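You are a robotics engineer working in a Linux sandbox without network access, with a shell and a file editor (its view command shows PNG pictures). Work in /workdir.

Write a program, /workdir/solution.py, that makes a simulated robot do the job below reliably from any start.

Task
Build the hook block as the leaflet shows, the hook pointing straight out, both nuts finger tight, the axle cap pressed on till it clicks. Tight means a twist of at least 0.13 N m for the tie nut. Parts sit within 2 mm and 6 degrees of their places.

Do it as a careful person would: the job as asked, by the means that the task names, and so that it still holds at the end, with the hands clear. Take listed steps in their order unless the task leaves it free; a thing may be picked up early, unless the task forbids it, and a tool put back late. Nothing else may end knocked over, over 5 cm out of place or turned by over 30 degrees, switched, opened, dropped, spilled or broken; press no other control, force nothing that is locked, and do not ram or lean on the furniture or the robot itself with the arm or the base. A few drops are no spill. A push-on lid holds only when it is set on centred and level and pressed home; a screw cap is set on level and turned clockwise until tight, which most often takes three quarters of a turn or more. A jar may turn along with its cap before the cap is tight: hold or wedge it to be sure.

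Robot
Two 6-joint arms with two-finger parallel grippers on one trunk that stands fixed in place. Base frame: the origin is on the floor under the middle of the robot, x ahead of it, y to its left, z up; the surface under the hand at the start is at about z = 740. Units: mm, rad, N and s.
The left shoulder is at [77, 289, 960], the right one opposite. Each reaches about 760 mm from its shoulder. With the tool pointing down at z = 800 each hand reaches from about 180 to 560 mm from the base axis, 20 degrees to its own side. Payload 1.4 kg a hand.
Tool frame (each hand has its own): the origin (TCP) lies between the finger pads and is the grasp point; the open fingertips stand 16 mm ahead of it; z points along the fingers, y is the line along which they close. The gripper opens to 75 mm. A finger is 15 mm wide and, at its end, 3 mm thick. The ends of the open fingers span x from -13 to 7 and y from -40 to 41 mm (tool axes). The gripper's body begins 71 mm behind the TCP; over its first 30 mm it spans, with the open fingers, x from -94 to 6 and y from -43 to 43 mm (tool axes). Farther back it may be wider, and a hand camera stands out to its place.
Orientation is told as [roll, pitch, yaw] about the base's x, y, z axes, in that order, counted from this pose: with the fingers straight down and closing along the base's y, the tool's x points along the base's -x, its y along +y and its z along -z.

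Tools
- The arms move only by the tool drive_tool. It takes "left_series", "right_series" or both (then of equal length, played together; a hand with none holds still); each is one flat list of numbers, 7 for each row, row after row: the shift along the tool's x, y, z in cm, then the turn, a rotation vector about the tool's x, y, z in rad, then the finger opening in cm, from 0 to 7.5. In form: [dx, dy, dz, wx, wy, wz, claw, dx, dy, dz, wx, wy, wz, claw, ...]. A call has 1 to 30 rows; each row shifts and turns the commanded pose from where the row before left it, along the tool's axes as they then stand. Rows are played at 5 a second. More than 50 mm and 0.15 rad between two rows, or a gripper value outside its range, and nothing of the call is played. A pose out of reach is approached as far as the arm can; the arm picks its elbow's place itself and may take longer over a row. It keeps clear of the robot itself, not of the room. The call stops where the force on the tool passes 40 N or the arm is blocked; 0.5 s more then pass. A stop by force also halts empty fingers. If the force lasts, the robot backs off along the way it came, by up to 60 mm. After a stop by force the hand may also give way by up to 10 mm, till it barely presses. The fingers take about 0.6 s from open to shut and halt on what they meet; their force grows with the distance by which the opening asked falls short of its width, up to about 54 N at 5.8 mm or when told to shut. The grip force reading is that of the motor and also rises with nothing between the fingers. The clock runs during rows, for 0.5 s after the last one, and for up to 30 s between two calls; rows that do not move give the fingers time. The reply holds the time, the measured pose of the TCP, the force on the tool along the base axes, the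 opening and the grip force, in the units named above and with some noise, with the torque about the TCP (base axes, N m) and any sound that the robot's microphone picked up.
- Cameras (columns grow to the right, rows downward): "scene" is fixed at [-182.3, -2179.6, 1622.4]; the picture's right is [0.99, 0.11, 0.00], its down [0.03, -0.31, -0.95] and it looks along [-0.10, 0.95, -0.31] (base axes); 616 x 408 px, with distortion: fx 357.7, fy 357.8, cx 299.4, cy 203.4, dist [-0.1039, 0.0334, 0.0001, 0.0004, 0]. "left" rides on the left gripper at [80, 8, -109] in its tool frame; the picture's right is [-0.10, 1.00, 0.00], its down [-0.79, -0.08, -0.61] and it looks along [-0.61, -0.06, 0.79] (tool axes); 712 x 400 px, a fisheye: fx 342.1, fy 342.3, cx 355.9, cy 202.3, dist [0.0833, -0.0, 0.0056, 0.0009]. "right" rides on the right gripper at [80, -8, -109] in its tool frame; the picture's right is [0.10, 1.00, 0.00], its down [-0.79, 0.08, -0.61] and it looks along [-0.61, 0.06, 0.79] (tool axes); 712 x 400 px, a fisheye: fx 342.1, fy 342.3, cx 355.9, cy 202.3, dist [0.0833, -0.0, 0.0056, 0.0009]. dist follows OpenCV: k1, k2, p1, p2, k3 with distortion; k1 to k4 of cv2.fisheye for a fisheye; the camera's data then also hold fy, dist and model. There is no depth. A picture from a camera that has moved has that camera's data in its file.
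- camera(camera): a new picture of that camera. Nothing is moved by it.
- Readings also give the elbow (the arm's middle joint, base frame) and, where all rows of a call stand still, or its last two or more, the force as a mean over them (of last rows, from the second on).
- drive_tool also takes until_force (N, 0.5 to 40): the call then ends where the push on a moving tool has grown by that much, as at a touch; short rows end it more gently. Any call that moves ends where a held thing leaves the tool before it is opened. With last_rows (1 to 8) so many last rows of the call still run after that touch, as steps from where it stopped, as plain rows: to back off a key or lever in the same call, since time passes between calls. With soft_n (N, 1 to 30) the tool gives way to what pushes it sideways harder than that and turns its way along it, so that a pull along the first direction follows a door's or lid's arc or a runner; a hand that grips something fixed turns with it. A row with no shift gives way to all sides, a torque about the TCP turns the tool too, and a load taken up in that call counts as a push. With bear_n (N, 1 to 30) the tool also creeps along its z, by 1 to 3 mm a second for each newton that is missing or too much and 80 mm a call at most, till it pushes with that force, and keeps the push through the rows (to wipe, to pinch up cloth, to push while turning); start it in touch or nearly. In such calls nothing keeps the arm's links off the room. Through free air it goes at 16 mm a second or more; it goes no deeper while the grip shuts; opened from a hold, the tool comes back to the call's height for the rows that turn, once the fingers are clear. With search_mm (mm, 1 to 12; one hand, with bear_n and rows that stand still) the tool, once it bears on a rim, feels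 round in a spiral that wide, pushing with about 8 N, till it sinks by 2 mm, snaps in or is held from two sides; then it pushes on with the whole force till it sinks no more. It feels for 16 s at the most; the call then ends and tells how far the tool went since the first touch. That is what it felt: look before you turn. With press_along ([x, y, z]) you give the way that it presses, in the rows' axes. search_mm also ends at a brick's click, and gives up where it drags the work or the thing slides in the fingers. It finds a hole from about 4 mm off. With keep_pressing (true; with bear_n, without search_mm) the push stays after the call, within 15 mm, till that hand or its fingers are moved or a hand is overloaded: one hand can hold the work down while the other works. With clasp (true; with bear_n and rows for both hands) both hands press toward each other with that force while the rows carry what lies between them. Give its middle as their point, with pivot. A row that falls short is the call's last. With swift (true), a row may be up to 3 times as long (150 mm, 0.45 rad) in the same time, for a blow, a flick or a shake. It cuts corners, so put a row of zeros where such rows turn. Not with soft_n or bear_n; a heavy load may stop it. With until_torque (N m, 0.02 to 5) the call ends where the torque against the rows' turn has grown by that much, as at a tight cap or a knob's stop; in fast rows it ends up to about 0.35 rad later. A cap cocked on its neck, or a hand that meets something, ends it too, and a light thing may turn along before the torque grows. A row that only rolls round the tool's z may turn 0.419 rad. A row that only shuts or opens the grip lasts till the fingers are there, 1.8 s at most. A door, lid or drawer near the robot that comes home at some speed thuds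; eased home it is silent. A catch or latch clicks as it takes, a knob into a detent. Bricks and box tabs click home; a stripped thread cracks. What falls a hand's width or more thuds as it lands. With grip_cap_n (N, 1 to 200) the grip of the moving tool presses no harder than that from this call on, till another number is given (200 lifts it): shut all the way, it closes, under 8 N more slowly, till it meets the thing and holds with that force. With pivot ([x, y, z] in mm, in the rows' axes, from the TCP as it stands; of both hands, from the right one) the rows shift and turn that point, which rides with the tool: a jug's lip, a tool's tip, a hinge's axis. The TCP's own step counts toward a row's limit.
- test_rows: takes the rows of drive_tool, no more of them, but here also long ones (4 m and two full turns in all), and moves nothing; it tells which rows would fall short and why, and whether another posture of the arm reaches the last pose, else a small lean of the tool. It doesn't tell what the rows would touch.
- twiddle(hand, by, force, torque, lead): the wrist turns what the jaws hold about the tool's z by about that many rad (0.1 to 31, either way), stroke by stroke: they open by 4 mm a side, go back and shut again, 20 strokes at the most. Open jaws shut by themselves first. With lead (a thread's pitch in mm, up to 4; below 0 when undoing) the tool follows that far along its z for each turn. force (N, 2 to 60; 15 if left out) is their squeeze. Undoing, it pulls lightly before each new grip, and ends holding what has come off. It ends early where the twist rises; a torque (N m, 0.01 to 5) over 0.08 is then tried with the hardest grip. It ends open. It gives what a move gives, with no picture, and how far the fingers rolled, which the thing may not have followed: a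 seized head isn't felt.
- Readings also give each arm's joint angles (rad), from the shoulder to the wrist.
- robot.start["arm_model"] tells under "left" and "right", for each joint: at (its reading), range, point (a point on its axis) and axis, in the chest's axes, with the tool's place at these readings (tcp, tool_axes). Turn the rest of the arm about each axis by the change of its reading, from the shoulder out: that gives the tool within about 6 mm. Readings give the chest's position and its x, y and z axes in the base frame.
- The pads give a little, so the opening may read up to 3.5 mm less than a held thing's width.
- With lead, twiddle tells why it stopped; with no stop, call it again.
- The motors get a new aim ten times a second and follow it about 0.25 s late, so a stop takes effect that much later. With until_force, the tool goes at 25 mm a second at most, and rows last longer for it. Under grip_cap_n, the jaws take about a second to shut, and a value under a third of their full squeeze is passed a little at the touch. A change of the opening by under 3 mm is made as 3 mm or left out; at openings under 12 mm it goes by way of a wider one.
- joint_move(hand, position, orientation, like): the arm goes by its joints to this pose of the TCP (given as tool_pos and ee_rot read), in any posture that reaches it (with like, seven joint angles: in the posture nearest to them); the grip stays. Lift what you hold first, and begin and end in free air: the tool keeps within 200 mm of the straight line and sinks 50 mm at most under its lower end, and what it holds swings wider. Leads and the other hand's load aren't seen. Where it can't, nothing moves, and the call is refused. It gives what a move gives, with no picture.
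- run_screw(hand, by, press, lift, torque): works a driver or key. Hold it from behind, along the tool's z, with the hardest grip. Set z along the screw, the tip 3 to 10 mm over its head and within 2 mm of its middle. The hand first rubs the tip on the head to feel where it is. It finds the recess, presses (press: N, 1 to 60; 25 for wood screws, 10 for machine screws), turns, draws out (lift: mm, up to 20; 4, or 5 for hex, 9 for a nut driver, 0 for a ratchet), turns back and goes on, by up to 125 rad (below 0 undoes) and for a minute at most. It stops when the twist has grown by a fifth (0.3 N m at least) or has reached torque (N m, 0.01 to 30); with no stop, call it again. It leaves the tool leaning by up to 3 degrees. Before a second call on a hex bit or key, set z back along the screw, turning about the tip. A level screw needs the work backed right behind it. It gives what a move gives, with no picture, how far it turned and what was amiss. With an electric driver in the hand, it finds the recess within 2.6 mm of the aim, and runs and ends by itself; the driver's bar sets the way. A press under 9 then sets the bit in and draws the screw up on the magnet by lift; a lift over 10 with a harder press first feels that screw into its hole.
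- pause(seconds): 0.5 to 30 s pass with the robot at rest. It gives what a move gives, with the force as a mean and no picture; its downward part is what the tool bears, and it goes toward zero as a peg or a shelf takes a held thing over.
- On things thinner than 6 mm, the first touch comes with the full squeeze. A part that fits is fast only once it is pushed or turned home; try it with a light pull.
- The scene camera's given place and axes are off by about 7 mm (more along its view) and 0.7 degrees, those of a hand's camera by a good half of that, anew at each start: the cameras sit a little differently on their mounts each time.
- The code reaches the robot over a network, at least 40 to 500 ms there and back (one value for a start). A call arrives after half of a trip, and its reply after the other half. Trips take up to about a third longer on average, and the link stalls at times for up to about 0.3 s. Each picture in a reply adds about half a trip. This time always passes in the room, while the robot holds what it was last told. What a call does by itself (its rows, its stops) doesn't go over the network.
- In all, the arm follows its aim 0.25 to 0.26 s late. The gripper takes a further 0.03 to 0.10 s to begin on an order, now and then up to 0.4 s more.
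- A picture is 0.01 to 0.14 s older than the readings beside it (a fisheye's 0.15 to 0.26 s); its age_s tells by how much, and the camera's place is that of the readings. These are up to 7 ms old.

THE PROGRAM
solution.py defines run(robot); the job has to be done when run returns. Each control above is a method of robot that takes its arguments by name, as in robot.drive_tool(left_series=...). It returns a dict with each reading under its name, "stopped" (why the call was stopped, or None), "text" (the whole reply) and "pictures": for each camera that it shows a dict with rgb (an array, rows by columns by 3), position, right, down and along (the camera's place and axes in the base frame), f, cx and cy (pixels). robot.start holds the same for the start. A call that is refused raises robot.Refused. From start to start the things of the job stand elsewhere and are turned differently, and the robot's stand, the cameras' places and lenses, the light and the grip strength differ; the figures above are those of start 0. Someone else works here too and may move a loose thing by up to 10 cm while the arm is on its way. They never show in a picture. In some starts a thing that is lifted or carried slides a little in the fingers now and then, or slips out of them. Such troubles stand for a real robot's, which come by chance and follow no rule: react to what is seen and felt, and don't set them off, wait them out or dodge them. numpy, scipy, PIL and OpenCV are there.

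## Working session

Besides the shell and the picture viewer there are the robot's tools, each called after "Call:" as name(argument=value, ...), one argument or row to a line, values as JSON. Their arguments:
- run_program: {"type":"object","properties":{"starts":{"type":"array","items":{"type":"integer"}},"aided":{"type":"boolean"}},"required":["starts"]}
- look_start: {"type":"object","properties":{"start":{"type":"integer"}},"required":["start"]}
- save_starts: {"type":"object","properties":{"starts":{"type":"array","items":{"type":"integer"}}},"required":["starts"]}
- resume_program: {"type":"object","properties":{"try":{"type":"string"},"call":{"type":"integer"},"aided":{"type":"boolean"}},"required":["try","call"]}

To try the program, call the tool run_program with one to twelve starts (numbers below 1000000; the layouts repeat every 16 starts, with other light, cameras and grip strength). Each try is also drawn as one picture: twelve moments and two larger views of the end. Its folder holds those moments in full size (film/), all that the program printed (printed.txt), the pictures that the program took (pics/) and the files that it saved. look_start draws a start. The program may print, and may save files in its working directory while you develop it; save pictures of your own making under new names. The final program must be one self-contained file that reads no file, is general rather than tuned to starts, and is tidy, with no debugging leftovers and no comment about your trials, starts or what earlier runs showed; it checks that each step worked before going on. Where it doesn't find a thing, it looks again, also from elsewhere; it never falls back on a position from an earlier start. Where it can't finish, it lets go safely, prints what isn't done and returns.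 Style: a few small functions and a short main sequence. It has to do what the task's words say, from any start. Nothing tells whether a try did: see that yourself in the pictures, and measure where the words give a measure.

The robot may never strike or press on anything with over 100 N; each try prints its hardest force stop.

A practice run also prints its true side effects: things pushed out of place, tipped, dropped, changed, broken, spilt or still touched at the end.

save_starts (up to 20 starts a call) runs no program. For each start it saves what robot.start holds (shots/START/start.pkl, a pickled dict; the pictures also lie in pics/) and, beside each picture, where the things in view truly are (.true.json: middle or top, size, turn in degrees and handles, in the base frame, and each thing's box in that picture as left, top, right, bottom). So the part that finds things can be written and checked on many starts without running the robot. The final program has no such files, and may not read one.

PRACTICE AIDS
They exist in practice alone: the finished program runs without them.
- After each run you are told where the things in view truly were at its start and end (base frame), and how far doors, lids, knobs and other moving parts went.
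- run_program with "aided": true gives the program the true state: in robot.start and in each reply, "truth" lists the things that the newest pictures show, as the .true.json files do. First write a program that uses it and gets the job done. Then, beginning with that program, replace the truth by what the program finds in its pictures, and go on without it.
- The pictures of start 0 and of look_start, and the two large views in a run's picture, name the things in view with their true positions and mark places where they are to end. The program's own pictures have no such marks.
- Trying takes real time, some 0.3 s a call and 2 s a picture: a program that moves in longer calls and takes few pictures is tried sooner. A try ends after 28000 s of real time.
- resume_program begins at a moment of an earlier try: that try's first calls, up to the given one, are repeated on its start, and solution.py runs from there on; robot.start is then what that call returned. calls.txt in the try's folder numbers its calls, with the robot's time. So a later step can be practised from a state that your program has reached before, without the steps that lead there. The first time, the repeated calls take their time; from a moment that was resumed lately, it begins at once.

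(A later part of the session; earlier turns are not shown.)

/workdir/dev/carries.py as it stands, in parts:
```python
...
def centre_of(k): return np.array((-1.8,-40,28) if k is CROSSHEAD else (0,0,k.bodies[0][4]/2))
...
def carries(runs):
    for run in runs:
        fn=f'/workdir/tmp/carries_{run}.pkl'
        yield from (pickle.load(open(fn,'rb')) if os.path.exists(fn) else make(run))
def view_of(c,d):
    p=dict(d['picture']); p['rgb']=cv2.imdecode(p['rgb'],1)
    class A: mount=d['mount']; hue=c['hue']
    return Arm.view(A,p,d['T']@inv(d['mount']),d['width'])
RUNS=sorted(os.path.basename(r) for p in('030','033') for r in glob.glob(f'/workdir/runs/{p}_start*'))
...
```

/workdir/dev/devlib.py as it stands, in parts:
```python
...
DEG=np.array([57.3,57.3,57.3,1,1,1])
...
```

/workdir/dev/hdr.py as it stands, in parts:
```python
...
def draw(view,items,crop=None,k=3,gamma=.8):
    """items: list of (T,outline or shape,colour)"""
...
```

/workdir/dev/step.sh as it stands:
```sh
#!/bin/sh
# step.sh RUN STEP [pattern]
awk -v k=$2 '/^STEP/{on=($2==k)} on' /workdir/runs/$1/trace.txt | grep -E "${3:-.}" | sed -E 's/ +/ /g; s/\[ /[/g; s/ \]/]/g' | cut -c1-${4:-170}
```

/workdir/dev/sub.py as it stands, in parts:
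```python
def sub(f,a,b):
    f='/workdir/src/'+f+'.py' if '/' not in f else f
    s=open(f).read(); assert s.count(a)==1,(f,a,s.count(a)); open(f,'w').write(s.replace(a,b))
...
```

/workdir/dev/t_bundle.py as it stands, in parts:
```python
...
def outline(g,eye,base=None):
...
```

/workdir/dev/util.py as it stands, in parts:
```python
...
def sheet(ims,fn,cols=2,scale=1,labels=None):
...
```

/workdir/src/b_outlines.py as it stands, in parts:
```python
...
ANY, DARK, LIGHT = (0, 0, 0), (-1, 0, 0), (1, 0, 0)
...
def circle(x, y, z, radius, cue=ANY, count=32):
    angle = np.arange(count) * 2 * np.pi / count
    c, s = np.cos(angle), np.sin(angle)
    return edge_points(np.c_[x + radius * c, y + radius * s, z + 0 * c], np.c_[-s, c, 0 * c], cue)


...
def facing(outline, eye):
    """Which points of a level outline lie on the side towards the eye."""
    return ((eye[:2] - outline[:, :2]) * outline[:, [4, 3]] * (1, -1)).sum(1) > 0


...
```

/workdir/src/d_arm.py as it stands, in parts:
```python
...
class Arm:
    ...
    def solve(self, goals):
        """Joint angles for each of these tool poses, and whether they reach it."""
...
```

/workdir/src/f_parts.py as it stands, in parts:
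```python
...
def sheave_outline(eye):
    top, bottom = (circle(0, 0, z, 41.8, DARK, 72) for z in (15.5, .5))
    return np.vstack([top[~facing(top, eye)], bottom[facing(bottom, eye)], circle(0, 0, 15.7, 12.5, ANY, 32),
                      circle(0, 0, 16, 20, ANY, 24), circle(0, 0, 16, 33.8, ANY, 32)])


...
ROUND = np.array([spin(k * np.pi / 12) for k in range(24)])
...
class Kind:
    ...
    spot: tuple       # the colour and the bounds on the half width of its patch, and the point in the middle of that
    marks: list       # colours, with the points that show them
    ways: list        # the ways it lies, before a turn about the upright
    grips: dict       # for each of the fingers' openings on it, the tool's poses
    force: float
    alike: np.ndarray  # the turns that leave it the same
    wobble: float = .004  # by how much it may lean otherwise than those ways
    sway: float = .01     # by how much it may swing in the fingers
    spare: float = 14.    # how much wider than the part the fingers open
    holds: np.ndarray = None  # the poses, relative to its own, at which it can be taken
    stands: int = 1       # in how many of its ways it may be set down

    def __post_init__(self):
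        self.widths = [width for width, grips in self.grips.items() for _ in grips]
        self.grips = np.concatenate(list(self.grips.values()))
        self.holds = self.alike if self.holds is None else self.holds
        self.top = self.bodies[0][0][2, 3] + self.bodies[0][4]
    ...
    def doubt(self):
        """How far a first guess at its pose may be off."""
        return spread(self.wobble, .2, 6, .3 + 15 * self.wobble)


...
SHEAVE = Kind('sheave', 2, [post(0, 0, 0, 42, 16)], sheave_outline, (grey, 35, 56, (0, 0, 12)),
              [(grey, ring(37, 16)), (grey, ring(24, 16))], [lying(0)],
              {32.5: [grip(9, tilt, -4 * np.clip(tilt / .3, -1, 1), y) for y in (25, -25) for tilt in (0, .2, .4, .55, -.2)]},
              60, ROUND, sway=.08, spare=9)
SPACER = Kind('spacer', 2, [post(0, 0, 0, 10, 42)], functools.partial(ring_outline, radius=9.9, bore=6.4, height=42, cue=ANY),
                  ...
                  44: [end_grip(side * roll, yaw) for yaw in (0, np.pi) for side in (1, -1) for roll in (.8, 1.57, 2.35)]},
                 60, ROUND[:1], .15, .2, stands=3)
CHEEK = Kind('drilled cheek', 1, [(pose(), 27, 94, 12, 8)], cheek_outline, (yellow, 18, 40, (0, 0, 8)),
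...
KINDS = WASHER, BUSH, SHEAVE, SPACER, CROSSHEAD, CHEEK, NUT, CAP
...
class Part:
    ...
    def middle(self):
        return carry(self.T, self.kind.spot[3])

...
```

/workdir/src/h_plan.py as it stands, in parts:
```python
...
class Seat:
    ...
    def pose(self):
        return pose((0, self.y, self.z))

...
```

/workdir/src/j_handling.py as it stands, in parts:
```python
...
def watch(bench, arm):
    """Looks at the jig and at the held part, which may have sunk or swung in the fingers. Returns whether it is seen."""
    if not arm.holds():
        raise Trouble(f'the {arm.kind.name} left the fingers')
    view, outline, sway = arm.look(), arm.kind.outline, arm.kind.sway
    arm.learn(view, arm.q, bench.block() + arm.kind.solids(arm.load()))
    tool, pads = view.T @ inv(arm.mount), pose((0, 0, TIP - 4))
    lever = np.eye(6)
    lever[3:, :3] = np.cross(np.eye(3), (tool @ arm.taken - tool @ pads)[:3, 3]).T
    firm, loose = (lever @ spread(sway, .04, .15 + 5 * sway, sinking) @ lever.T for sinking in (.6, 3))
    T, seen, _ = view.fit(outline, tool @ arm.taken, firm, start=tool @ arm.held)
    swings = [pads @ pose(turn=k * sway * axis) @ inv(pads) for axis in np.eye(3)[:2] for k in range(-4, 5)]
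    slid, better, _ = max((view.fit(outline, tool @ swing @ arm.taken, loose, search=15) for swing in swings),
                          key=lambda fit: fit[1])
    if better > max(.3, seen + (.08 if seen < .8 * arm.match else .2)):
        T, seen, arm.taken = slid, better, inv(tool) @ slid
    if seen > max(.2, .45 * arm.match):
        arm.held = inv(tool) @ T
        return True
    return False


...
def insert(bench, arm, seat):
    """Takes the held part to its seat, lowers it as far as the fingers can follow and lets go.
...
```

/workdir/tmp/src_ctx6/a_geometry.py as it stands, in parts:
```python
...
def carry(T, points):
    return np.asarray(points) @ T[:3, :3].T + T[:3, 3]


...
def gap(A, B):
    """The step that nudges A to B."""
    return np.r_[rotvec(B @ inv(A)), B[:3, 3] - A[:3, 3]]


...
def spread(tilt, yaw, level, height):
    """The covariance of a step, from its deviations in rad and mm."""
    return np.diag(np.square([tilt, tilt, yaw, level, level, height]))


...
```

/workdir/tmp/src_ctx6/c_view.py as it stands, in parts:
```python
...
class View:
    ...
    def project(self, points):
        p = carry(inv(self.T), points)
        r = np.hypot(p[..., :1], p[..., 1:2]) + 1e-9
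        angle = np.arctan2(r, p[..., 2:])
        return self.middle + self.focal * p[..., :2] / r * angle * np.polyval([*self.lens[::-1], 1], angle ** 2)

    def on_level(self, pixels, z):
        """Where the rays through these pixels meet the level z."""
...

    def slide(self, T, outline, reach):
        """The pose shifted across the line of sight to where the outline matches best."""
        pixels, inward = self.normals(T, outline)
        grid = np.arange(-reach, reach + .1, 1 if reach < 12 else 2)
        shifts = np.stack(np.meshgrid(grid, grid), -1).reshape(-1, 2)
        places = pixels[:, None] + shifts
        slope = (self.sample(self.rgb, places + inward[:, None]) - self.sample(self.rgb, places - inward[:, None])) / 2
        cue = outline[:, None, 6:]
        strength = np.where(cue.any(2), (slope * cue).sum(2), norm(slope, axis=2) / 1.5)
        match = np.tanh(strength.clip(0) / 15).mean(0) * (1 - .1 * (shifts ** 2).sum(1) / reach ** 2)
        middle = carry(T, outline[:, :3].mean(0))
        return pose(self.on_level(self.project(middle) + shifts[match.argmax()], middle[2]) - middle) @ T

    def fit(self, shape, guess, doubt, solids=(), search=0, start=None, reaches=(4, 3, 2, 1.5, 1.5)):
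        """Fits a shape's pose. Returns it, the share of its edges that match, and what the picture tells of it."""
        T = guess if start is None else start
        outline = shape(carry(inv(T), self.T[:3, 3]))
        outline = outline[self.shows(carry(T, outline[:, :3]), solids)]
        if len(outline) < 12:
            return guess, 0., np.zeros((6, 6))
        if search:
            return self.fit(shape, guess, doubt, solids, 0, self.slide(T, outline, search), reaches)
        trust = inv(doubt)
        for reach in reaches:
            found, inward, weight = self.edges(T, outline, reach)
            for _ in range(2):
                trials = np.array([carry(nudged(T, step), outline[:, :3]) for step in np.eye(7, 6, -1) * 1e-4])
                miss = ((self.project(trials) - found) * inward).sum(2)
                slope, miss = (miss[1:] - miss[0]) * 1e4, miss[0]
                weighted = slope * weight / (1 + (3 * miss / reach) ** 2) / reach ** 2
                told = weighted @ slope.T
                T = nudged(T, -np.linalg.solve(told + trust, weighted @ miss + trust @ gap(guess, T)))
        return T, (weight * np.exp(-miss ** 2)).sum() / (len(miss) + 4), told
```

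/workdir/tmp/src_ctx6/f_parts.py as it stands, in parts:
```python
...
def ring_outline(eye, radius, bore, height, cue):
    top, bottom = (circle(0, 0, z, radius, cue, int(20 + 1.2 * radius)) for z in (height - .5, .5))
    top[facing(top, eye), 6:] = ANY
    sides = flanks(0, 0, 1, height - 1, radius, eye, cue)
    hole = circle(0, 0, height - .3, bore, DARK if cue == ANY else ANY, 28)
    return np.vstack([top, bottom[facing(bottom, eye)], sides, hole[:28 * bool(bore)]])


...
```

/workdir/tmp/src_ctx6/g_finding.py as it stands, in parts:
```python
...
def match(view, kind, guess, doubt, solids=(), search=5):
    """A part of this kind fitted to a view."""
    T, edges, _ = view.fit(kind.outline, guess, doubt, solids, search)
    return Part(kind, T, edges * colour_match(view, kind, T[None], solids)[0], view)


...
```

View /workdir/tmp/a.png

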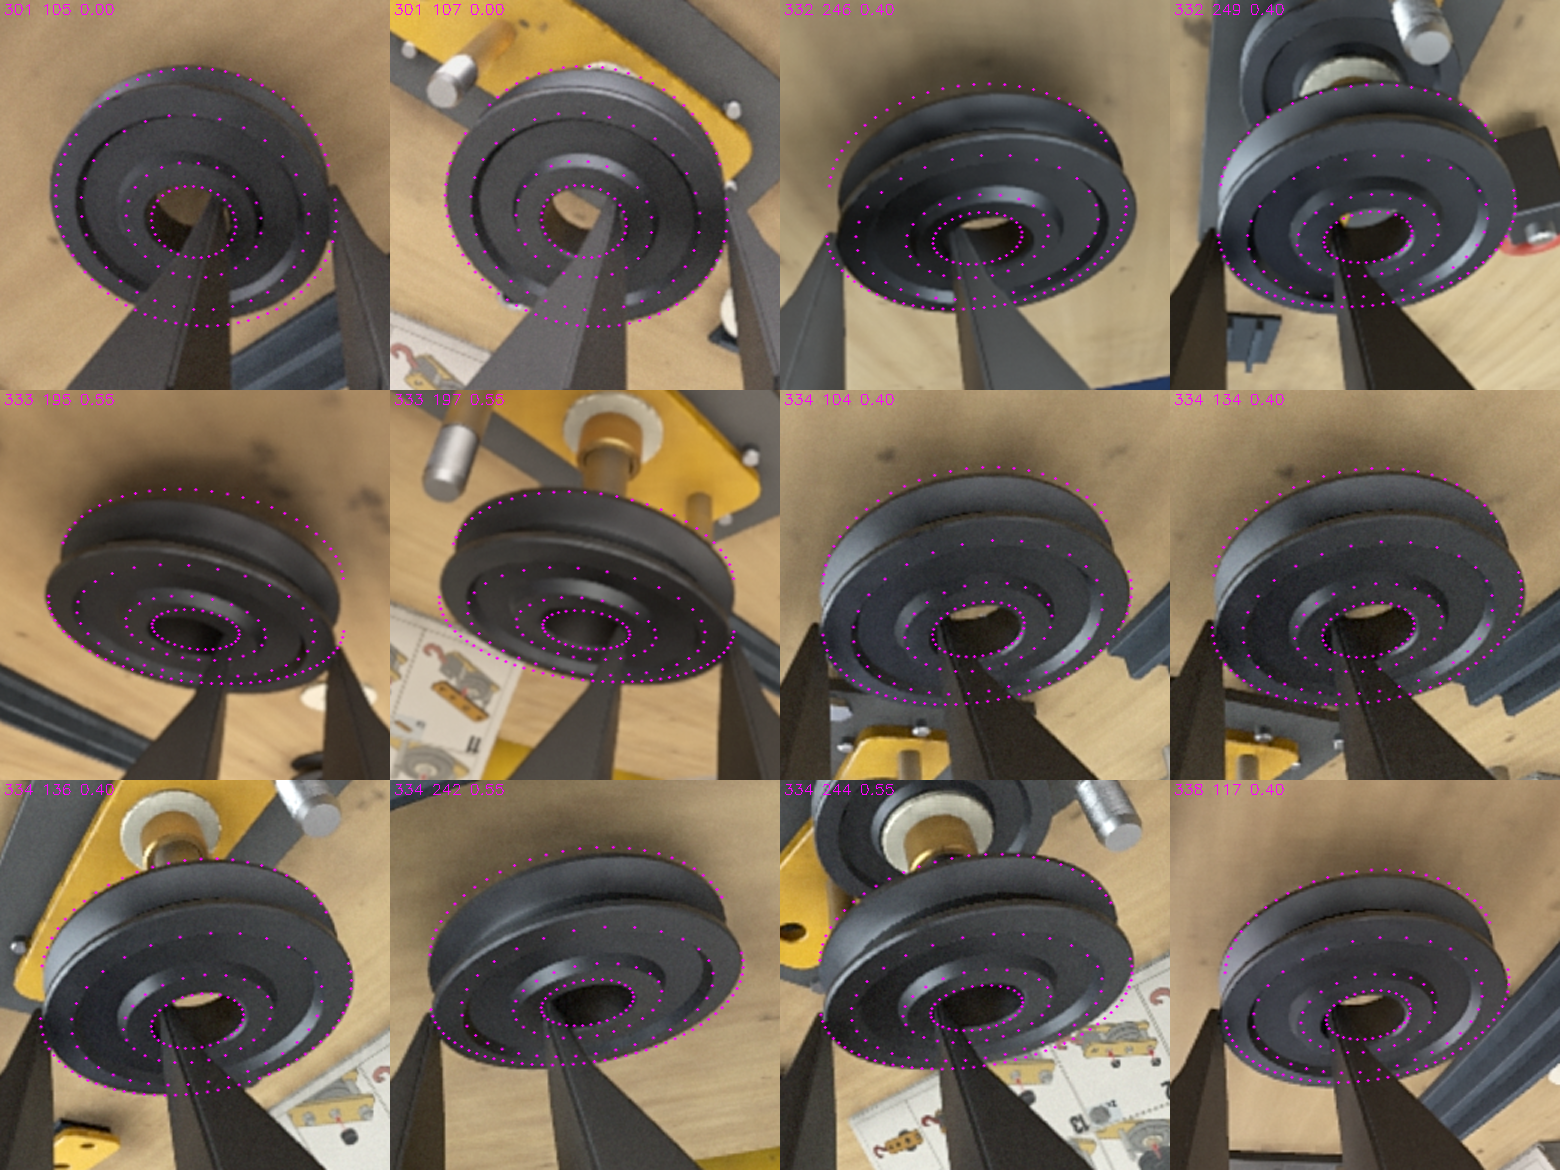

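```bash
cd /workdir && cat > tmp/t1.py <<'E'
exec(open('/workdir/dev/carries.py').read().split("if __name__")[0])
def so2(eye):
    top, bottom = (circle(0, 0, z, 41.8, DARK, 72) for z in (15.5, .5))
    near=facing(top,eye); top[near,6:]=ANY
    return np.vstack([top, bottom[near], circle(0, 0, 15.7, 12.5, ANY, 32), circle(0, 0, 16, 20, ANY, 24), circle(0, 0, 16, 33.8, ANY, 32)])
def so3(eye):
    top, bottom = (circle(0, 0, z, 41.8, DARK, 72) for z in (15.5, .5))
    near=facing(top,eye); top[near,6:]=ANY
    return np.vstack([top, bottom[near], circle(0, 0, 15.7, 12.5, ANY, 32)])
ims=[];lab=[]
for c in carries(RUNS):
    k=KINDS[c['kind']]
    if k is not SHEAVE: continue
    name=c['run'][1:3]+c['run'][9:]
    t=np.arccos(-c['taken'][2,2].clip(-1,1))
    if t<.3: continue
    for d in c['views'][1:2]:
        v=view_of(c,d); T0=T=d['T']@inv(d['mount'])@c['taken']
        if not d['truth']: continue
        T=pose(d['truth']['at']-carry(T,centre_of(k)))@T
        o=[]
        for f in (sheave_outline,so2,so3):
            F,s,_=v.fit(f,T,spread(.1,.04,2,2),reaches=(8,6,4,3,2,1.5,1.5))
            o.append('%.2f %s %.0f'%(s,(d['truth']['at']-carry(F,centre_of(k))).round(1),np.degrees(np.arccos(F[2,2]))))
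            if f is so2: ims.append(draw(v,[(F,f,(255,0,255))],crop=130,k=1.5)); lab.append(name)
        print(name,d['n'],'tilt',d['truth']['tilt'],*o,'| tool-frame move',(gap(inv(d['T']@inv(d['mount']))@T0,inv(d['T']@inv(d['mount']))@F)*DEG).round(1))
sheet(ims[:8],'tmp/a.png',4,labels=lab[:8])
E
python3 tmp/t1.py
```

```text
332 249 tilt 3 0.55 [ 0.   0.  -0.4] 3 0.53 [ 0.1 -0.1 -0.5] 3 0.49 [ 0.4 -0.1 -0.5] 3 | tool-frame move [ 0.8 -3.9 -0.2  0.3  0.7  1.1]
333 197 tilt 6 0.56 [-0.1  0.4  0.3] 6 0.53 [-0.1  0.4  0.4] 6 0.66 [-0.2  0.3  0.4] 6 | tool-frame move [-4.5 -1.   2.7  6.  -0.5  2.5]
334 136 tilt 1 0.63 [-0.5 -0.2 -0. ] 1 0.65 [-0.5 -0.2 -0. ] 1 0.76 [-0.4 -0.2 -0.1] 1 | tool-frame move [-0.   0.   0.   1.4  0.6 -1. ]
334 244 tilt 1 0.59 [ 0.2 -0.8 -0.1] 0 0.61 [ 0.3 -0.8 -0.1] 0 0.71 [ 0.3 -0.8 -0.1] 0 | tool-frame move [ 2.8  0.3 -1.7  6.3  0.7  0.8]
338 119 tilt 1 0.66 [ 0.2 -0.1  0.1] 1 0.66 [ 0.2 -0.1  0.2] 1 0.75 [ 0.2 -0.1  0.2] 1 | tool-frame move [-0.2 -0.3  0.1  1.1  0.9 -1. ]
338 210 tilt 10 0.25 [ 0.9 -0.6  0.2] 4 0.39 [-0.2 -0.3  0.4] 8 0.54 [-0.3 -0.2  0.2] 9 | tool-frame move [ 5.6  3.8 -2.2  7.9  0.2  2.6]
```

View /workdir/tmp/a.png

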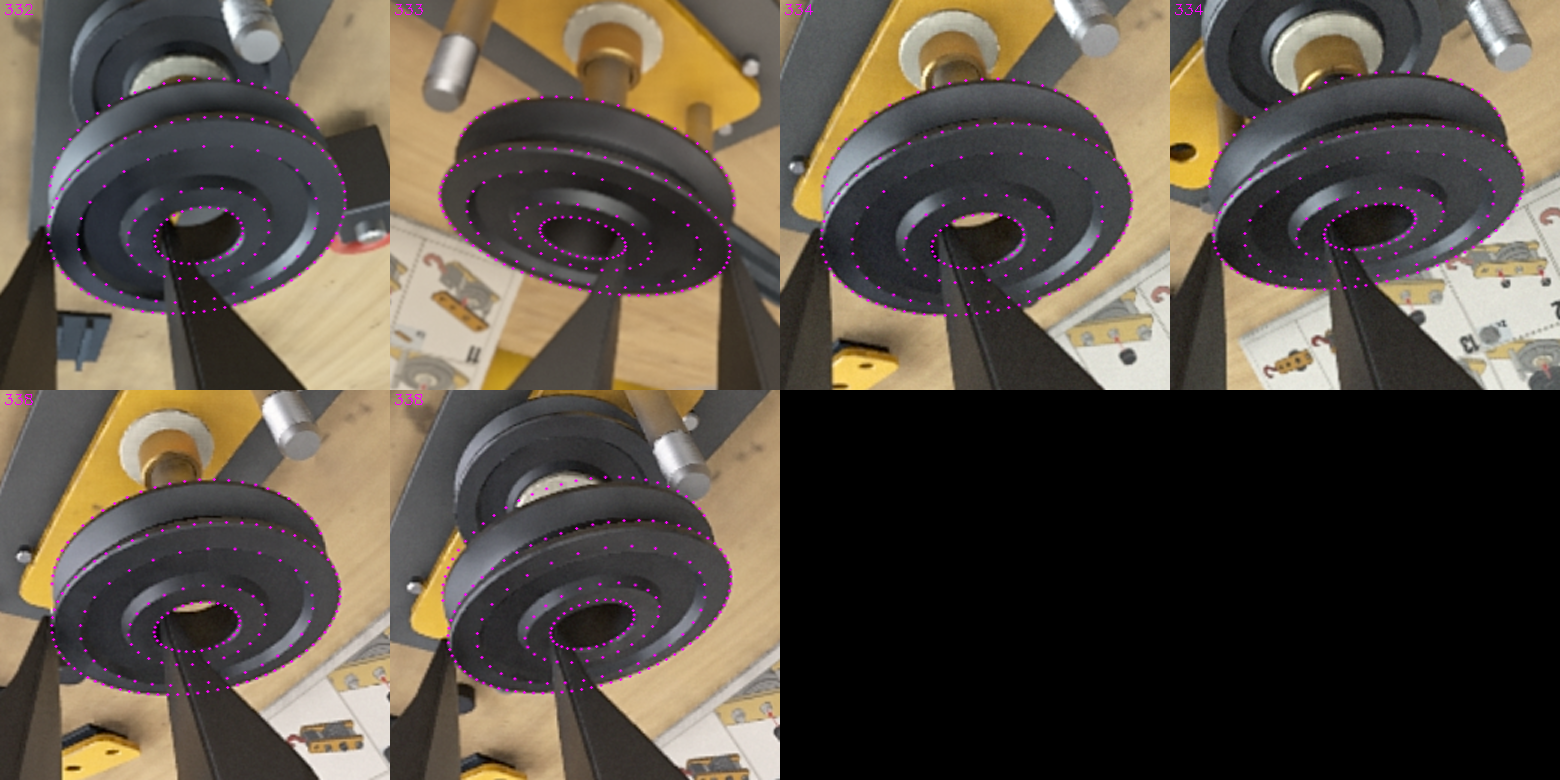

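```bash
cd /workdir && for r in runs/03[03]_start*; do grep -H -B6 "left the tool" $r/trace.txt | grep -E "plan|EVENT|jaws" | sed -E 's/ +/ /g' | cut -c1-190; done; cat dev/t_plan.py; ls runs/033_start4; grep -i -E "drop|side|fell" runs/033_start4/*.txt | head
```

```text
runs/030_start13/trace.txt- plan left 3.1 at [-71. 185. 0.] tilts 0.00 0.00 goal [ 0. 24. 67.] seats
runs/030_start13/trace.txt- jaws0 #153 tip [-95.5 188.5 9.7] load [-95. 192. 4.4] F [-1.1, 0.8, 1.0] w 31.3 
runs/030_start13/trace.txt:EVENT #154 None stopped in row 6 (left hand): the held thing left the tool; the comman
runs/033_start11/trace.txt:EVENT #361 None stopped in row 30 (right hand): the held thing left the tool; the comm
runs/033_start4/trace.txt- plan left 7.4 at [-20. 206. 0.] tilts 0.40 0.40 goal [ 0. 24. 67.] seats
runs/033_start4/trace.txt- jaws0 #102 tip [-43.1 196.6 10.8] load [-45.2 202.6 25.5] F [0.9, -0.6, 1.5] w 30.9 
runs/033_start4/trace.txt:EVENT #105 None stopped in row 5 (left hand): the held thing left the tool; the comman
exec(open('/workdir/dev/hdr.py').read()); exec(open('dev/data.py').read())
import os
NAME={k:k.name.split()[-1] for k in KINDS}
from multiprocessing import Pool
def bench_of(s):
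    b=Bench.__new__(Bench); b.arms=[]
    for st in pickle.load(open(f'/workdir/runs/{rundir(s)}/arms.pkl','rb')):
        a=Arm.__new__(Arm); a.__dict__.update(st); a.range=a.range+(.1,-.1); a.failed=[]; a.kind=None; b.arms.append(a)
    b.busy=b.arms[1]; b.built=[]; b.loose=[]; fn=f'tmp/bench{s}.pkl'
    if not os.path.exists(fn):
        V,T,J=dataset(s); b.fixtures=find_leaflet(V); b.notice(V); b.fixtures+=find_rests(V,b.solids())
        pickle.dump((b.fixtures,[(KINDS.index(p.kind),p.T,p.score) for p in b.loose]),open(fn,'wb'))
    b.fixtures,L=pickle.load(open(fn,'rb')); b.loose=[Part(KINDS[k],T,sc) for k,T,sc in L]
    return b
def one(s):
    b=bench_of(s); out='%d J%s '%(s,inv(b.arms[0].base)[:2,3].round()); t0=time.process_time()
    tl=lambda T:np.arccos(-T[2,2])
    for seat in SEATS:
        out+=NAME[seat.kind][:2]+':'
        if not any(p.kind is seat.kind for p in b.loose): out+='NONE '; continue
        for i in range(4):
            try: m=plan(b,seat)
            except Trouble:
                p=[p for p in b.loose if p.kind is seat.kind]; out+='INF%s'%[carry(inv(b.arms[0].base),q.T[:3,3]).round().astype(int).tolist() for q in p]; b.loose.remove(p[0]); break
            b.busy=m.arm
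            out+='%s%.0f'%(m.arm.side[0].upper(),m.cost)+('(%.0f,%.0f)'%(10*tl(m.part.T@m.reach),10*tl(m.goal@m.part.kind.grips[m.grip])) if m.cost>10 else '')
            b.loose.remove(m.part)
            if m.seats: break
            b.loose.append(Part(m.part.kind,m.goal,1)); out+='>'
        b.built.append(Part(seat.kind,seat.pose())); out+=' '
        if seat.kind is NUT:
            try: a,r,ang=plan_stroke(b,b.built[-1]); out+='[%s%.0f,%.0f]'%(a.side[0].upper(),ang*57.3,10*tl(r))
            except Trouble: out+='[INF]'
    return out+'cpu %.0f'%(time.process_time()-t0)
cv2.setNumThreads(1)
if __name__=='__main__':
    for o in Pool(2).imap(one,eval(sys.argv[1])): print(o,flush=True)
bench_0.pkl
bench_1.pkl
bench_10.pkl
bench_11.pkl
bench_12.pkl
bench_2.pkl
bench_3.pkl
bench_4.pkl
bench_5.pkl
bench_6.pkl
bench_7.pkl
bench_8.pkl
bench_9.pkl
calls.txt
film
film.png
log.pkl
pics
printed.txt
solution.py
trace.txt
```

```bash
cd /workdir && sh dev/step.sh 033_start11 5 . 200 | head -20; grep -n -B12 "EVENT #361" runs/033_start11/trace.txt | sed -E 's/ +/ /g' | cut -c1-170;  grep -A14 "EVENT #154" runs/030_start13/trace.txt | sed -E 's/ +/ /g' | cut -c1-170 | head -8; grep -E "^ ?15[3-5]" runs/030_start13/calls.txt | cut -c1-200
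```

```text
STEP 5 sheave ['326584', '326584']
 plan left 6.2 at [-136. 320. 0.] tilts 0.20 0.20 goal [0. 24. 67.] seats
 locate #193 [-137.4 320.9 1.3] true-est [2.4 -2. -1.3] tilt 0/0
 locate #195 [-137.3 320.9 1.3] true-est [2.3 -1.9 -1.3] tilt 0/0
 jaws0 #200 tip [-120.3 339.7 12.1] load [-124.1 344. 11.7] F [-0.5, 0.8, 2.4] w 32.5 
 shift[0 0 30] #201 tip [-115. 336.4 37.8] load [-131.7 317.6 26.9] F [1.0, 0.2, -5.1] w 31.2 
 watch #202 jig 0.76 [0.5 0.3 -0.3] at [-134.1 320.2 24.7] lean [1. -7.] held [-1.8 -25.1 28.8] SLID true-est [2. -0.2 -1.6] tilt 7/7
 watch #205 jig 0.81 [0.5 0.4 -1.1] at [-5.1 33.2 85.7] lean [1.5 -2.3] held [-1.8 -25.1 28.9] [0. -0. 0.1] true-est [-0.1 -0.8 0.3] tilt 3/3
 watch #210 jig 0.78 [0.6 -0. 0.4] at [0.7 24.4 78.6] lean [0.3 -0.1] held [-1.8 -25.1 28.9] [0. -0. 0.1] true-est [0.2 -0.4 0.4] tilt 0/0
 watch #215 jig 0.77 [0.7 0.4 -0.4] at [-0.4 26. 74.2] lean [0.3 -0.3] held [-1.8 -25.1 28.9] [0. -0. 0.1] true-est [0.4 0. -0.2] tilt 1/0
 watch #220 jig 0.78 [-0.1 -0.2 0.1] at [-1. 23.8 76.1] lean [0.2 0.] held [-1.8 -25.1 28.9] [0. -0. 0.1] true-est [-0. -0.8 -0.1] tilt 0/0
 watch #225 jig 0.78 [-0.5 -0.5 0.] at [0.3 23.4 78.1] lean [-0.1 0.2] held [-1.8 -25.1 28.9] [0.1 -0. 0.1] true-est [-0.3 -0.5 -0.1] tilt 0/0
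 stir0.7 #226 tip [-22.2 34.6 83.1] load [0.6 22.2 71.9] F [-2.4, 2.8, -4.0] w 31.2 
 shift[0 0 -4] #227 tip [-22.2 34.5 79.3] load [0.6 22.1 68.1] F [-0.5, 0.0, -2.9] w 31.2 
 watch #228 at [0.6 22.1 68.2] lean [-0.1 0.2] held [-1.7 -25.1 28.8] [0.1 -0. 0.] true-est [0.4 -0.2 -0.2] tilt 0/0
 shift[0. 0. -1.2] #229 tip [-21.7 34.4 78.4] load [1.1 22. 67.2] F [-1.3, 0.1, -2.6] w 31.2 
 jaws41.5 #230 tip [-20.3 31.1 79.] load [2.6 18.5 68.2] F [2.7, -2.4, -0.7] w 41.1 
 shift[0 0 30] #231 tip [-19. 30.3 109.2] load [3.9 17.8 98.5] F [1.3, -0.4, -1.5] w 41.1 
 inspect #233 0.28 [0.1 0.2 -0.1] lean [-2.3 0.3] yaw 0.0 true-est [1. -1. 11.] tilt 16/0
CHECKPOINT 6 call 233
172-CHECKPOINT 9 call 344
173-STEP 9 crosshead ['329768', '329768']
174- plan right 4.6 at [-132. -53. 1.] tilts 0.24 0.00 goal [ 0. -69. 8.] seats
175- locate #347 [-132.4 -52.3 2.1] true-est [ 0.2 -0.4 -1.2] tilt 14/14
176- locate #349 [-131.3 -53.1 2.2] true-est [-0.9 0.4 -1.3] tilt 14/14
177- jaws0 #353 tip [-132.9 -39.3 25.5] load [-132.7 -46.2 4.7] F [-0.4, 0.0, 0.7] w 31.7 
178- shift[ 0 0 30] #354 tip [-132.6 -40.4 52.7] load [-130.8 -54.1 29.5] F [0.6, 0.6, -7.5] w 31.7 
179- watch #355 jig 0.73 [-0.4 0.6 0.2] at [-131. -53.8 29.7] lean [ 0.5 13.6] held [-7.9 -0.1 41.5] [ 0.3 -0.1 -0.3] true-est [-0.1 1. -1.6] tilt 14/14
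180- watch #358 jig 0.71 [-0. -1.3 0.6] at [ -1. -55.7 44.2] lean [ 0.2 -25.9] held [-23.8 0.1 38.2] SLID true-est [ 0.3 1. -1.2] tilt 26/27
181- shift[ 0. 0. 36.3] #359 tip [ 0.4 -75.7 96.6] load [ 0.4 -51.7 74.5] F [1.3, 0.7, -7.2] w 31.7 
182-TROUBLE the crosshead lies badly in the fingers
183- shift[ 0 0 30] #360 tip [ 0.3 -74.9 126. ] load [ 0.2 -50.9 104. ] F [0.0, 0.0, -7.4] w 31.7 
184:EVENT #361 None stopped in row 30 (right hand): the held thing left the tool; the comm
EVENT #154 None stopped in row 6 (left hand): the held thing left the tool; the comman
 shift[ 0 0 30] #154 tip [-96.9 186.1 38.4] load [-72.4 180.8 28.3] F [0.7, 1.3, -1.4] w 0.0 : the held thing left the tool; the commanded pose is now the 
TROUBLE the sheave left the fingers
 shift[ 0. 0. 64.6] #156 tip [-96.2 186.4 102.8] load [-71.8 181.1 92.6] F [1.5, -0.4, -1.4] w 0.0 
 inspect NONE
 notice 6 [('sheave', -144.0, 363.0, -0.0, 0.65), ('sheave', -76.0, 186.0, -0.0, 0.62)]
 plan left 3.1 at [-76. 186. -0.] tilts 0.00 0.00 goal [ 0. 24. 67.] seats
 locate #176 [-75. 185.1 -0.1] true-est [ 0. -0.1 0.1] tilt 0/0
153 360.2 s drive_tool
154 362.0 s drive_tool
155 362.4 s camera
```

```bash
cd /workdir && cat dev/sub.py dev/t_insp.py; python3 - <<'E'
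import sys; sys.path.insert(0,'dev')
from sub import *
sub('src/f_parts.py','''    return np.vstack([top[~facing(top, eye)], bottom[facing(bottom, eye)], circle(0, 0, 15.7, 12.5, ANY, 32),
                      circle(0, 0, 16, 20, ANY, 24), circle(0, 0, 16, 33.8, ANY, 32)])''','''    top[facing(top, eye), 6:] = ANY
    return np.vstack([top, bottom[facing(bottom, eye)], circle(0, 0, 15.7, 12.5, ANY, 32)])''')
E
time python3 dev/t_w2.py "[SHEAVE]" 2>&1 | cut -c1-220
```

```text
def sub(f,a,b):
    f='/workdir/src/'+f+'.py' if '/' not in f else f
    s=open(f).read(); assert s.count(a)==1,(f,a,s.count(a)); open(f,'w').write(s.replace(a,b))
def between(f,a,z,b):
    f='/workdir/src/'+f+'.py' if '/' not in f else f
    s=open(f).read(); i=s.index(a); j=s.index(z,i) if z else len(s); open(f,'w').write(s[:i]+b+s[j:])
exec(open('/workdir/dev/hdr.py').read())
from multiprocessing import Pool
def one(run):
    cps=[int(l.split()[-1]) for l in open(f'/workdir/runs/{run}/trace.txt') if l.startswith('CHECKPOINT')]; out=run[4:]+':'
    for v in getviews(run,lambda d:d['tag'].startswith('inspect')):
        k=sum(c<v.n for c in cps)-1; seat=SEATS[k]
        solids=lambda k:JIG_SOLIDS+[x for s in SEATS[:k] for x in s.kind.solids(s.pose())]
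        p=on_shaft(v,seat,solids(k))
        out+=' %s%d(%.1f,%.0f°)'%(seat.kind.name.split()[-1][:2],p.score*100,p.T[2,3]-seat.z,norm(p.T[:2,2])*57.3)
        if k+1<14 and seat.holds(p) and (SEATS[k+1].y==seat.y or k>5): out+='[%d]'%(100*on_shaft(v,SEATS[k+1],solids(k+1)).score)
    return out
cv2.setNumThreads(1)
if __name__=='__main__':
    for o in Pool(2).imap(one,sorted(r[5:] for r in glob.glob('runs/'+sys.argv[1]+'_*'))): print(o,flush=True)
sheave 20 mean [ 0.7  -0.07  0.21] sd [1.7  0.4  0.86] ref match [0.12 0.31 0.6 ] ratio air [1. 1. 1. 1.] enter [1. 1. 1.]
    3011 0.30 5 i232(-1.8,-1.0,-1.1 0/1 1.00 1.00)
    305 0.59 5 i249(-0.6,-0.2,-0.6 1/2 1.00 1.00*)
    307 0.62 3 i207(1.9,0.3,-0.3 0/1 1.00 1.00)
    332 0.68 6 a249(-0.1,0.3,-0.0 3/4 1.00 1.00*)
    333 0.12 4 a197(5.5,-0.8,2.9 6/5 1.00 1.00*) a202(5.5,-1.4,2.2 5/4 1.00 1.00) a207(5.1,-0.7,2.4 5/4 1.00 1.00)
    334 0.14 3 a244(4.5,0.6,1.9 1/2 1.00 1.00*) a249(4.9,0.9,2.2 0/2 1.00 1.00) e252(4.7,-0.2,1.4 0/2 1.00 1.00)
    338 0.18 4 a210(4.3,0.4,2.1 10/8 1.00 1.00*) a215(3.7,0.7,2.5 8/6 1.00 1.00) a220(3.3,0.5,1.8 8/6 1.00 1.00)
real	0m11.175s
user	0m18.657s
sys	0m0.287s
```

```bash
cd /workdir && python3 - <<'E'
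import sys; sys.path.insert(0,'dev')
from sub import *
sub('src/c_view.py','''    def slide(self, T, outline, reach):
        """The pose shifted across the line of sight to where the outline matches best."""''','''    def slide(self, T, outline, reach, doubt):
        """The pose shifted, in the likeliest way, to where in the picture the outline matches best."""''')
sub('src/c_view.py','''        middle = carry(T, outline[:, :3].mean(0))
        return pose(self.on_level(self.project(middle) + shifts[match.argmax()], middle[2]) - middle) @ T
''','''        middle = carry(T, outline[:, :3].mean(0))
        slope = self.project(middle + np.eye(3)) - self.project(middle)
        link = doubt[3:, 3:] @ slope
        return pose(link @ np.linalg.solve(slope.T @ link, shifts[match.argmax()])) @ T
''')
sub('src/c_view.py','self.slide(T, outline, search)','self.slide(T, outline, search, doubt)')
sub('src/j_handling.py','''    firm, loose = (lever @ spread(sway, .04, .15 + 5 * sway, sinking) @ lever.T for sinking in (.6, 3))''',
'''    firm = lever @ spread(sway, .04, .15 + 5 * sway, .6) @ lever.T
    loose = lever @ spread(sway, .04, arm.kind.play, 3) @ lever.T''')
sub('src/j_handling.py','loose, search=15)','loose, search=22)')
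sub('src/f_parts.py','''    spare: float = 14. ''','''    play: float = .3      # by how much it may creep sideways in them
    spare: float = 14. ''')
sub('src/f_parts.py','sway=.08, spare=9','sway=.08, play=4, spare=9')
sub('src/f_parts.py','60, ROUND[:1], .15, .2, stands=3','60, ROUND[:1], .15, .2, 1.2, stands=3')
E
time python3 dev/t_w2.py "KINDS" 2>&1 | cut -c1-200
```

```text
washer 31 mean [ 0.18 -0.13  0.16] sd [0.58 0.28 0.39] ref match [0.49 0.52 0.58] ratio air [1. 1. 1. 1.] enter [1. 1. 1.]
    3013 0.53 8 i54(2.0,0.6,1.2 1/1 1.00 1.00*) a59(1.6,-0.5,2.3 2/1 1.00 1.00) a64(2.2,-0.1,1.8 2/2 1.00 1.00)
    305 0.52 5 a179(-1.3,-0.8,0.4 3/2 1.00 1.00) i192(-0.4,-1.6,0.4 1/2 1.00 1.00)
    307 0.57 12 i264(-2.4,-0.9,1.6 0/0 1.00 1.00)
    307 0.57 8 i429(-0.0,1.5,1.8 0/1 1.00 1.00)
    338 0.63 11 e271(-0.8,-0.4,0.7 13/13 1.00 1.00*) e273(-0.3,2.1,1.0 19/18 1.00 1.00*) a284(-2.0,0.2,0.4 11/12 1.00 1.00)
bush 22 mean [-0.16 -0.01  0.07] sd [0.41 0.38 0.15] ref match [0.28 0.43 0.51] ratio air [1. 1. 1. 1.] enter [1. 1. 1.]
    301 0.60 3 i88(1.4,1.1,0.2 1/0 1.00 1.00)
    305 0.66 5 i231(0.7,1.6,-0.4 2/1 1.00 1.00)
sheave 20 mean [-0.02 -0.08 -0.11] sd [0.3  0.28 0.25] ref match [0.08 0.36 0.6 ] ratio air [1. 1. 1. 1.] enter [1. 1. 1.]
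    3011 0.31 5 i232(-1.6,-0.9,-1.2 0/1 1.00 1.00)
    305 0.60 5 i249(-0.6,-0.2,-0.6 1/2 1.00 1.00*)
    307 0.62 3 i207(1.9,0.3,-0.3 0/1 1.00 1.00)
    332 0.69 6 a249(-0.0,0.4,0.0 3/4 1.00 1.00*)
    333 0.08 4 a197(0.0,0.3,0.5 6/6 1.00 1.00*)
    338 0.17 4 a210(0.1,-0.4,-0.2 10/10 1.00 1.00*)
spacer 15 mean [ 0.05 -0.1   0.21] sd [0.73 0.39 1.04] ref match [0.57 0.68 0.73] ratio air [1. 1. 1. 1.] enter [1. 1. 1.]
    3011 0.73 4 i279(1.3,0.7,0.6 1/0 1.00 1.00)
    3011 0.70 5 a319(1.3,-0.8,-0.3 2/1 1.00 1.00) a324(-0.0,-0.7,-0.4 1/2 1.00 1.00*)
    3013 0.75 5 a457(-1.5,-0.8,-0.5 1/1 1.00 1.00) a462(-1.2,-0.9,-0.7 0/1 1.00 1.00)
    307 0.82 13 i479(-1.5,0.2,0.6 0/0 1.00 1.00) i495(-1.1,0.9,0.6 0/1 1.00 1.00)
    3311 0.71 5 a283(1.5,0.6,1.3 1/1 1.00 1.00)
    3311 0.74 5 a321(-2.0,-0.3,-0.0 0/0 1.00 1.00) a326(-1.5,-0.2,-0.5 1/1 1.00 1.00)
    334 0.74 3 a320(0.6,0.0,0.4 0/0 1.00 1.00*)
crosshead 11 mean [-0.75 -0.49 -1.24] sd [0.98 0.62 1.76] ref match [0.56 0.58 0.61] ratio air [1. 1. 1. 1.] enter [1. 1. 1.]
    3011 0.56 9 i347(-0.9,-0.3,-6.4 35/37 1.00 1.00*) a352(-2.6,0.9,-6.1 0/2 1.00 1.00) a357(-2.4,0.9,-5.2 2/4 1.00 1.00)
    3013 0.59 18 a495(-0.3,-1.4,-0.8 1/1 1.00 1.00) a500(-0.7,-1.3,-0.4 1/1 1.00 1.00) a505(-0.6,-1.5,-0.6 1/1 1.00 1.00)
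    307 0.64 3 i635(-1.6,0.1,-0.4 0/0 1.00 1.00)
    3311 0.61 1 a358(-3.0,-0.6,-3.1 26/32 1.00 1.00*)
    332 0.56 2 a374(0.3,-0.7,-0.8 15/14 1.00 1.00*)
drilled cheek 7 mean [-0.67 -0.26 -0.57] sd [0.88 0.69 0.49] ref match [0.66 0.66 0.7 ] ratio air [1. 1. 1. 1.] enter [1. 1. 1.]
    3011 0.66 7 i442(-3.2,1.3,0.8 1/1 1.00 1.00) a455(-2.1,0.6,-0.8 1/0 1.00 1.00) i458(-1.9,-0.3,-0.8 1/0 1.00 1.00)
    3013 0.67 13 i620(-1.3,-4.0,-2.1 5/2 1.00 1.00) a625(-0.8,-1.6,-0.4 3/1 1.00 1.00) a630(-2.6,-1.4,0.0 3/1 1.00 1.00)
    3311 0.70 5 a424(-2.3,-0.4,-0.7 1/1 1.00 1.00)
    332 0.66 3 a422(-2.1,-0.5,-0.8 1/1 1.00 1.00) a427(-2.1,-0.5,-0.9 1/0 1.00 1.00)
    334 0.77 3 a442(-1.4,-0.3,-1.4 0/1 1.00 1.00)
nut 9 mean [-0.09 -0.    0.34] sd [0.78 0.17 0.73] ref match [0.38 0.5  0.59] ratio air [1. 1. 1. 1.] enter [1. 1. 1.]
    3013 0.54 6 i690(2.7,-0.6,2.4 1/1 1.00 1.00*) a695(1.4,-0.1,0.9 0/1 1.00 1.00) i713(1.2,0.9,1.7 0/6 1.00 1.00)
    332 0.59 4 e677(0.1,0.5,-1.0 0/3 1.00 1.00*)
    334 0.79 10 a548(1.2,0.2,2.0 1/1 1.00 1.00*)
    337 0.66 4 e422(-1.1,-1.9,1.7 6/4 1.00 1.00*)
axle cap 2 mean [0.1  0.27 0.15] sd [0.31 0.14 0.04] ref match [0.67 0.69 0.71] ratio air [1. 1. 1. 1.] enter [0. 0. 0.]
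real	1m14.750s
user	2m17.145s
sys	0m1.581s
```

```bash
cd /workdir && time python3 dev/t_insp.py 033 2>&1 | cut -c1-420; for r in runs/033_start*; do echo $r $(grep -E "^STEP|inspect" $r/trace.txt | sed -E 's/ +/ /g' | awk '/^STEP/{k=$3} /inspect/{print substr(k,1,2) ":" $0}' | sed -E 's/ inspect #[0-9]+ .*true-est \[ *([^ ]+) +([^ ]+) +([^] ]+) *\] tilt ([0-9]+).*/\3,\4/'); done; cat dev/t_det.py
```

```text
start11: wa79(-0.2,1°)[0] bu50(-1.4,0°)[6] sh51(0.4,1°)[9] wa78(-0.6,1°)[0] bu48(-0.6,0°)[17] sh50(11.7,17°) wa71(11.4,11°) wa76(0.3,3°)[12] sp49(-0.9,0°)[11] sp46(-0.9,1°)[1] cr0(-1.5,0°)[2] cr0(-1.7,0°)[0] cr1(1.0,0°)[0] cr70(0.5,0°)[4] ch40(-0.6,1°)[2] nu57(-0.2,0°)[2] nu54(-0.7,0°)[0]
start2: wa77(-0.5,2°)[4] bu38(-1.2,0°)[4] sh59(11.0,16°) sh53(7.7,9°) sh47(0.3,1°)[10] wa69(-0.9,2°)[0] bu35(-0.4,0°)[17] sh47(-0.1,1°)[7] wa78(-0.6,2°)[4] sp42(-0.7,0°)[14] sp52(-1.6,0°)[1] cr65(0.4,1°)[0] ch44(-0.7,0°)[2] nu49(-1.2,0°)[1] nu43(-1.4,0°)[0] ca68(-0.4,0°)
start3: wa83(-0.3,0°)[4] bu5(14.9,0°) bu4(18.2,0°) bu6(19.9,0°) bu53(-1.1,0°)[4] sh57(9.4,10°) sh48(0.0,1°)[9] wa76(-0.3,1°)[0]
start4: wa77(-0.9,1°)[0] bu48(-0.8,0°)[6] sh4(-1.2,2°)[1] sh5(-0.8,1°)[1] sh4(-1.3,1°)[0] sh51(0.1,1°)[10] wa80(0.0,1°)[0] bu39(-0.4,0°)[19] sh33(0.2,3°)[0] wa68(8.0,1°) wa75(-0.7,1°)[11] sp51(-1.0,0°)[13] sp55(-0.8,0°)[1] cr71(0.8,0°)[0] ch37(-0.3,1°)[2] nu2(3.3,0°)[2] nu1(-0.7,0°)[0] nu3(3.9,0°)[2] nu58(-0.2,0°)[2]
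start7: wa78(-0.6,1°)[0] bu38(0.4,0°)[4] sh48(-0.3,1°)[8] wa74(-1.0,1°)[0] bu40(-0.9,0°)[17] sh47(-0.5,1°)[1] wa77(-0.8,2°)[8] sp50(-0.1,0°)[2] sp60(-0.7,0°)[2] cr69(0.5,1°)[0] ch40(-0.3,0°)[3]
start8: wa80(-0.7,1°)[3] bu48(-0.9,0°)[5] sh52(-0.1,1°)[8] wa80(-0.7,1°)[0] bu39(-0.6,0°)[18] sh31(-1.5,1°)[9] sh48(8.5,9°) sh53(1.0,1°)[9] wa16(-2.5,2°)[5] wa13(-1.5,1°)[2] wa10(-2.3,3°)[3]
runs/033_start11 wa:-0.5,0 bu:0.,0 sh:0.,0 wa:-0.5,0 bu:0.,0 sh:11.,16 wa:12.5,12 wa:1.5,3 sp: inspect #306 0.49 [-0. -0.1 -0.9] lean [-0.1 -0.3] yaw 0.1 sp: inspect #344 0.46 [-0. -0.2 -0.9] lean [-0.2 -0.5] yaw -0.0 cr: inspect NONE cr:0.5,0 dr:0.,1 nu:0.,0 nu:0.,0
runs/033_start2 wa:-0.5,0 bu:0.,0 sh:11.,16 sh:7.,7 sh:0.,0 wa:-0.5,0 bu:0.,0 sh:0.,0 wa:-0.5,0 sp: inspect #332 0.43 [-0. -0. -0.7] lean [-0.1 -0.2] yaw 0.0 sp: inspect #359 0.52 [-0. 0.1 -1.6] lean [-0.2 0. ] yaw 0.0 cr:0.5,0 dr:0.,0 nu:0.,0 nu:0.,0 ax:0.,0
runs/033_start3 wa:-0.5,0 bu: inspect NONE bu:0.,0 sh:10.,10 sh:0.,0 wa:-0.5,0
runs/033_start4 wa:-0.5,0 bu:0.,0 sh: inspect NONE sh:0.,0 wa:-0.5,0 bu:0.,0 sh:11.,16 wa:8.5,1 wa:-0.5,0 sp: inspect #333 0.51 [-0. -0.1 -1. ] lean [-0.1 -0.2] yaw 0.0 sp: inspect #362 0.55 [-0. 0.1 -0.8] lean [-0.1 -0. ] yaw 0.0 cr:0.5,0 dr:0.,0 nu: inspect NONE nu:0.,0
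runs/033_start7 wa:-0.5,0 bu:0.,0 sh:0.,0 wa:-0.5,0 bu:0.,0 sh:0.,0 wa:-0.5,0 sp: inspect #297 0.51 [-0. -0.2 -0.1] lean [-0.2 -0.4] yaw 0.1 sp: inspect #321 0.61 [-0. 0.1 -0.7] lean [-0.1 0. ] yaw -0.0 cr:0.5,0 dr:0.,0
runs/033_start8 wa:-0.5,0 bu:0.,0 sh:0.,0 wa:-0.5,0 bu:0.,0 sh:11.,17 sh:8.,8 sh:0.,0 wa: inspect NONE
exec(open('/workdir/dev/hdr.py').read()); exec(open('dev/data.py').read())
NAME={k:k.name.split()[-1] for k in KINDS}
from multiprocessing import Pool
def one(s):
    V,T,J=dataset(s); t0=time.process_time(); out=[]
    L=find_leaflet(V); P=find_parts(V,JIG_SOLIDS+L); R=find_rests(V,JIG_SOLIDS+L+[x for p in P for x in p.solids()])
    for k in KINDS:
        S=[p for p in P if p.kind is k]; tr=[t for t in T if t['name']==NAME[k]]
        cen=lambda p:carry(p.T,(-1.8,-40,28) if k is CROSSHEAD else (0,0,k.bodies[0][4]/2)); o=NAME[k][:2]+':'
        for t in tr:
            near=[p for p in S if norm((cen(p)-t['at'])[:2])<14]
            if not near: o+=' MISS'+str(t['at']); continue
            p=near[0]; S.remove(p); e=cen(p)-t['at']; tilt=np.degrees(np.arccos(p.T[2,2]))
            o+=' %d'%(100*p.score)+(' e%s'%e.round() if norm(e)>4 else '')+(' t%d/%d'%(tilt,t['tilt']) if abs(tilt-t['tilt'])>5 else '')
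        o+=''.join(' F%d@%d,%d'%(100*p.score,*p.T[:2,3]) for p in S); out.append(o)
    t=([t for t in T if t['name']=='leaflet']+[dict(yaw=-90,at=np.zeros(3))])[0]; yaw=np.radians(t['yaw']+90); f=t['at']-spin(yaw)[:3,0]*96.5
    out.append('\n     leaf '+(str((inv(pose(f*(1,1,0))@spin(yaw))@L[0][0]@pose((-60,0,0)))[:2,3].round())+' %.0fdeg w%d'%(np.degrees(np.arctan2(-L[0][0][0,1],L[0][0][1,1])-yaw),L[0][2]) if L else 'MISS'))
    out.append('rests '+' '.join('(%d,%d %dx%d)'%(*r[0][:2,3],2*r[2],2*r[1]) for r in R)+' true '+' '.join('(%d,%d %d)'%(*t['at'][:2],t['size'][0]) for t in T if 'rest' in t['name'] and 'cheek' not in t['name']))
    return '%d '%s+' '.join(out)+' cpu %.0f'%(time.process_time()-t0)
cv2.setNumThreads(1)
for o in Pool(2).imap(one,eval(sys.argv[1])): print(o,flush=True)
real	0m24.002s
user	0m40.438s
sys	0m0.714s
```

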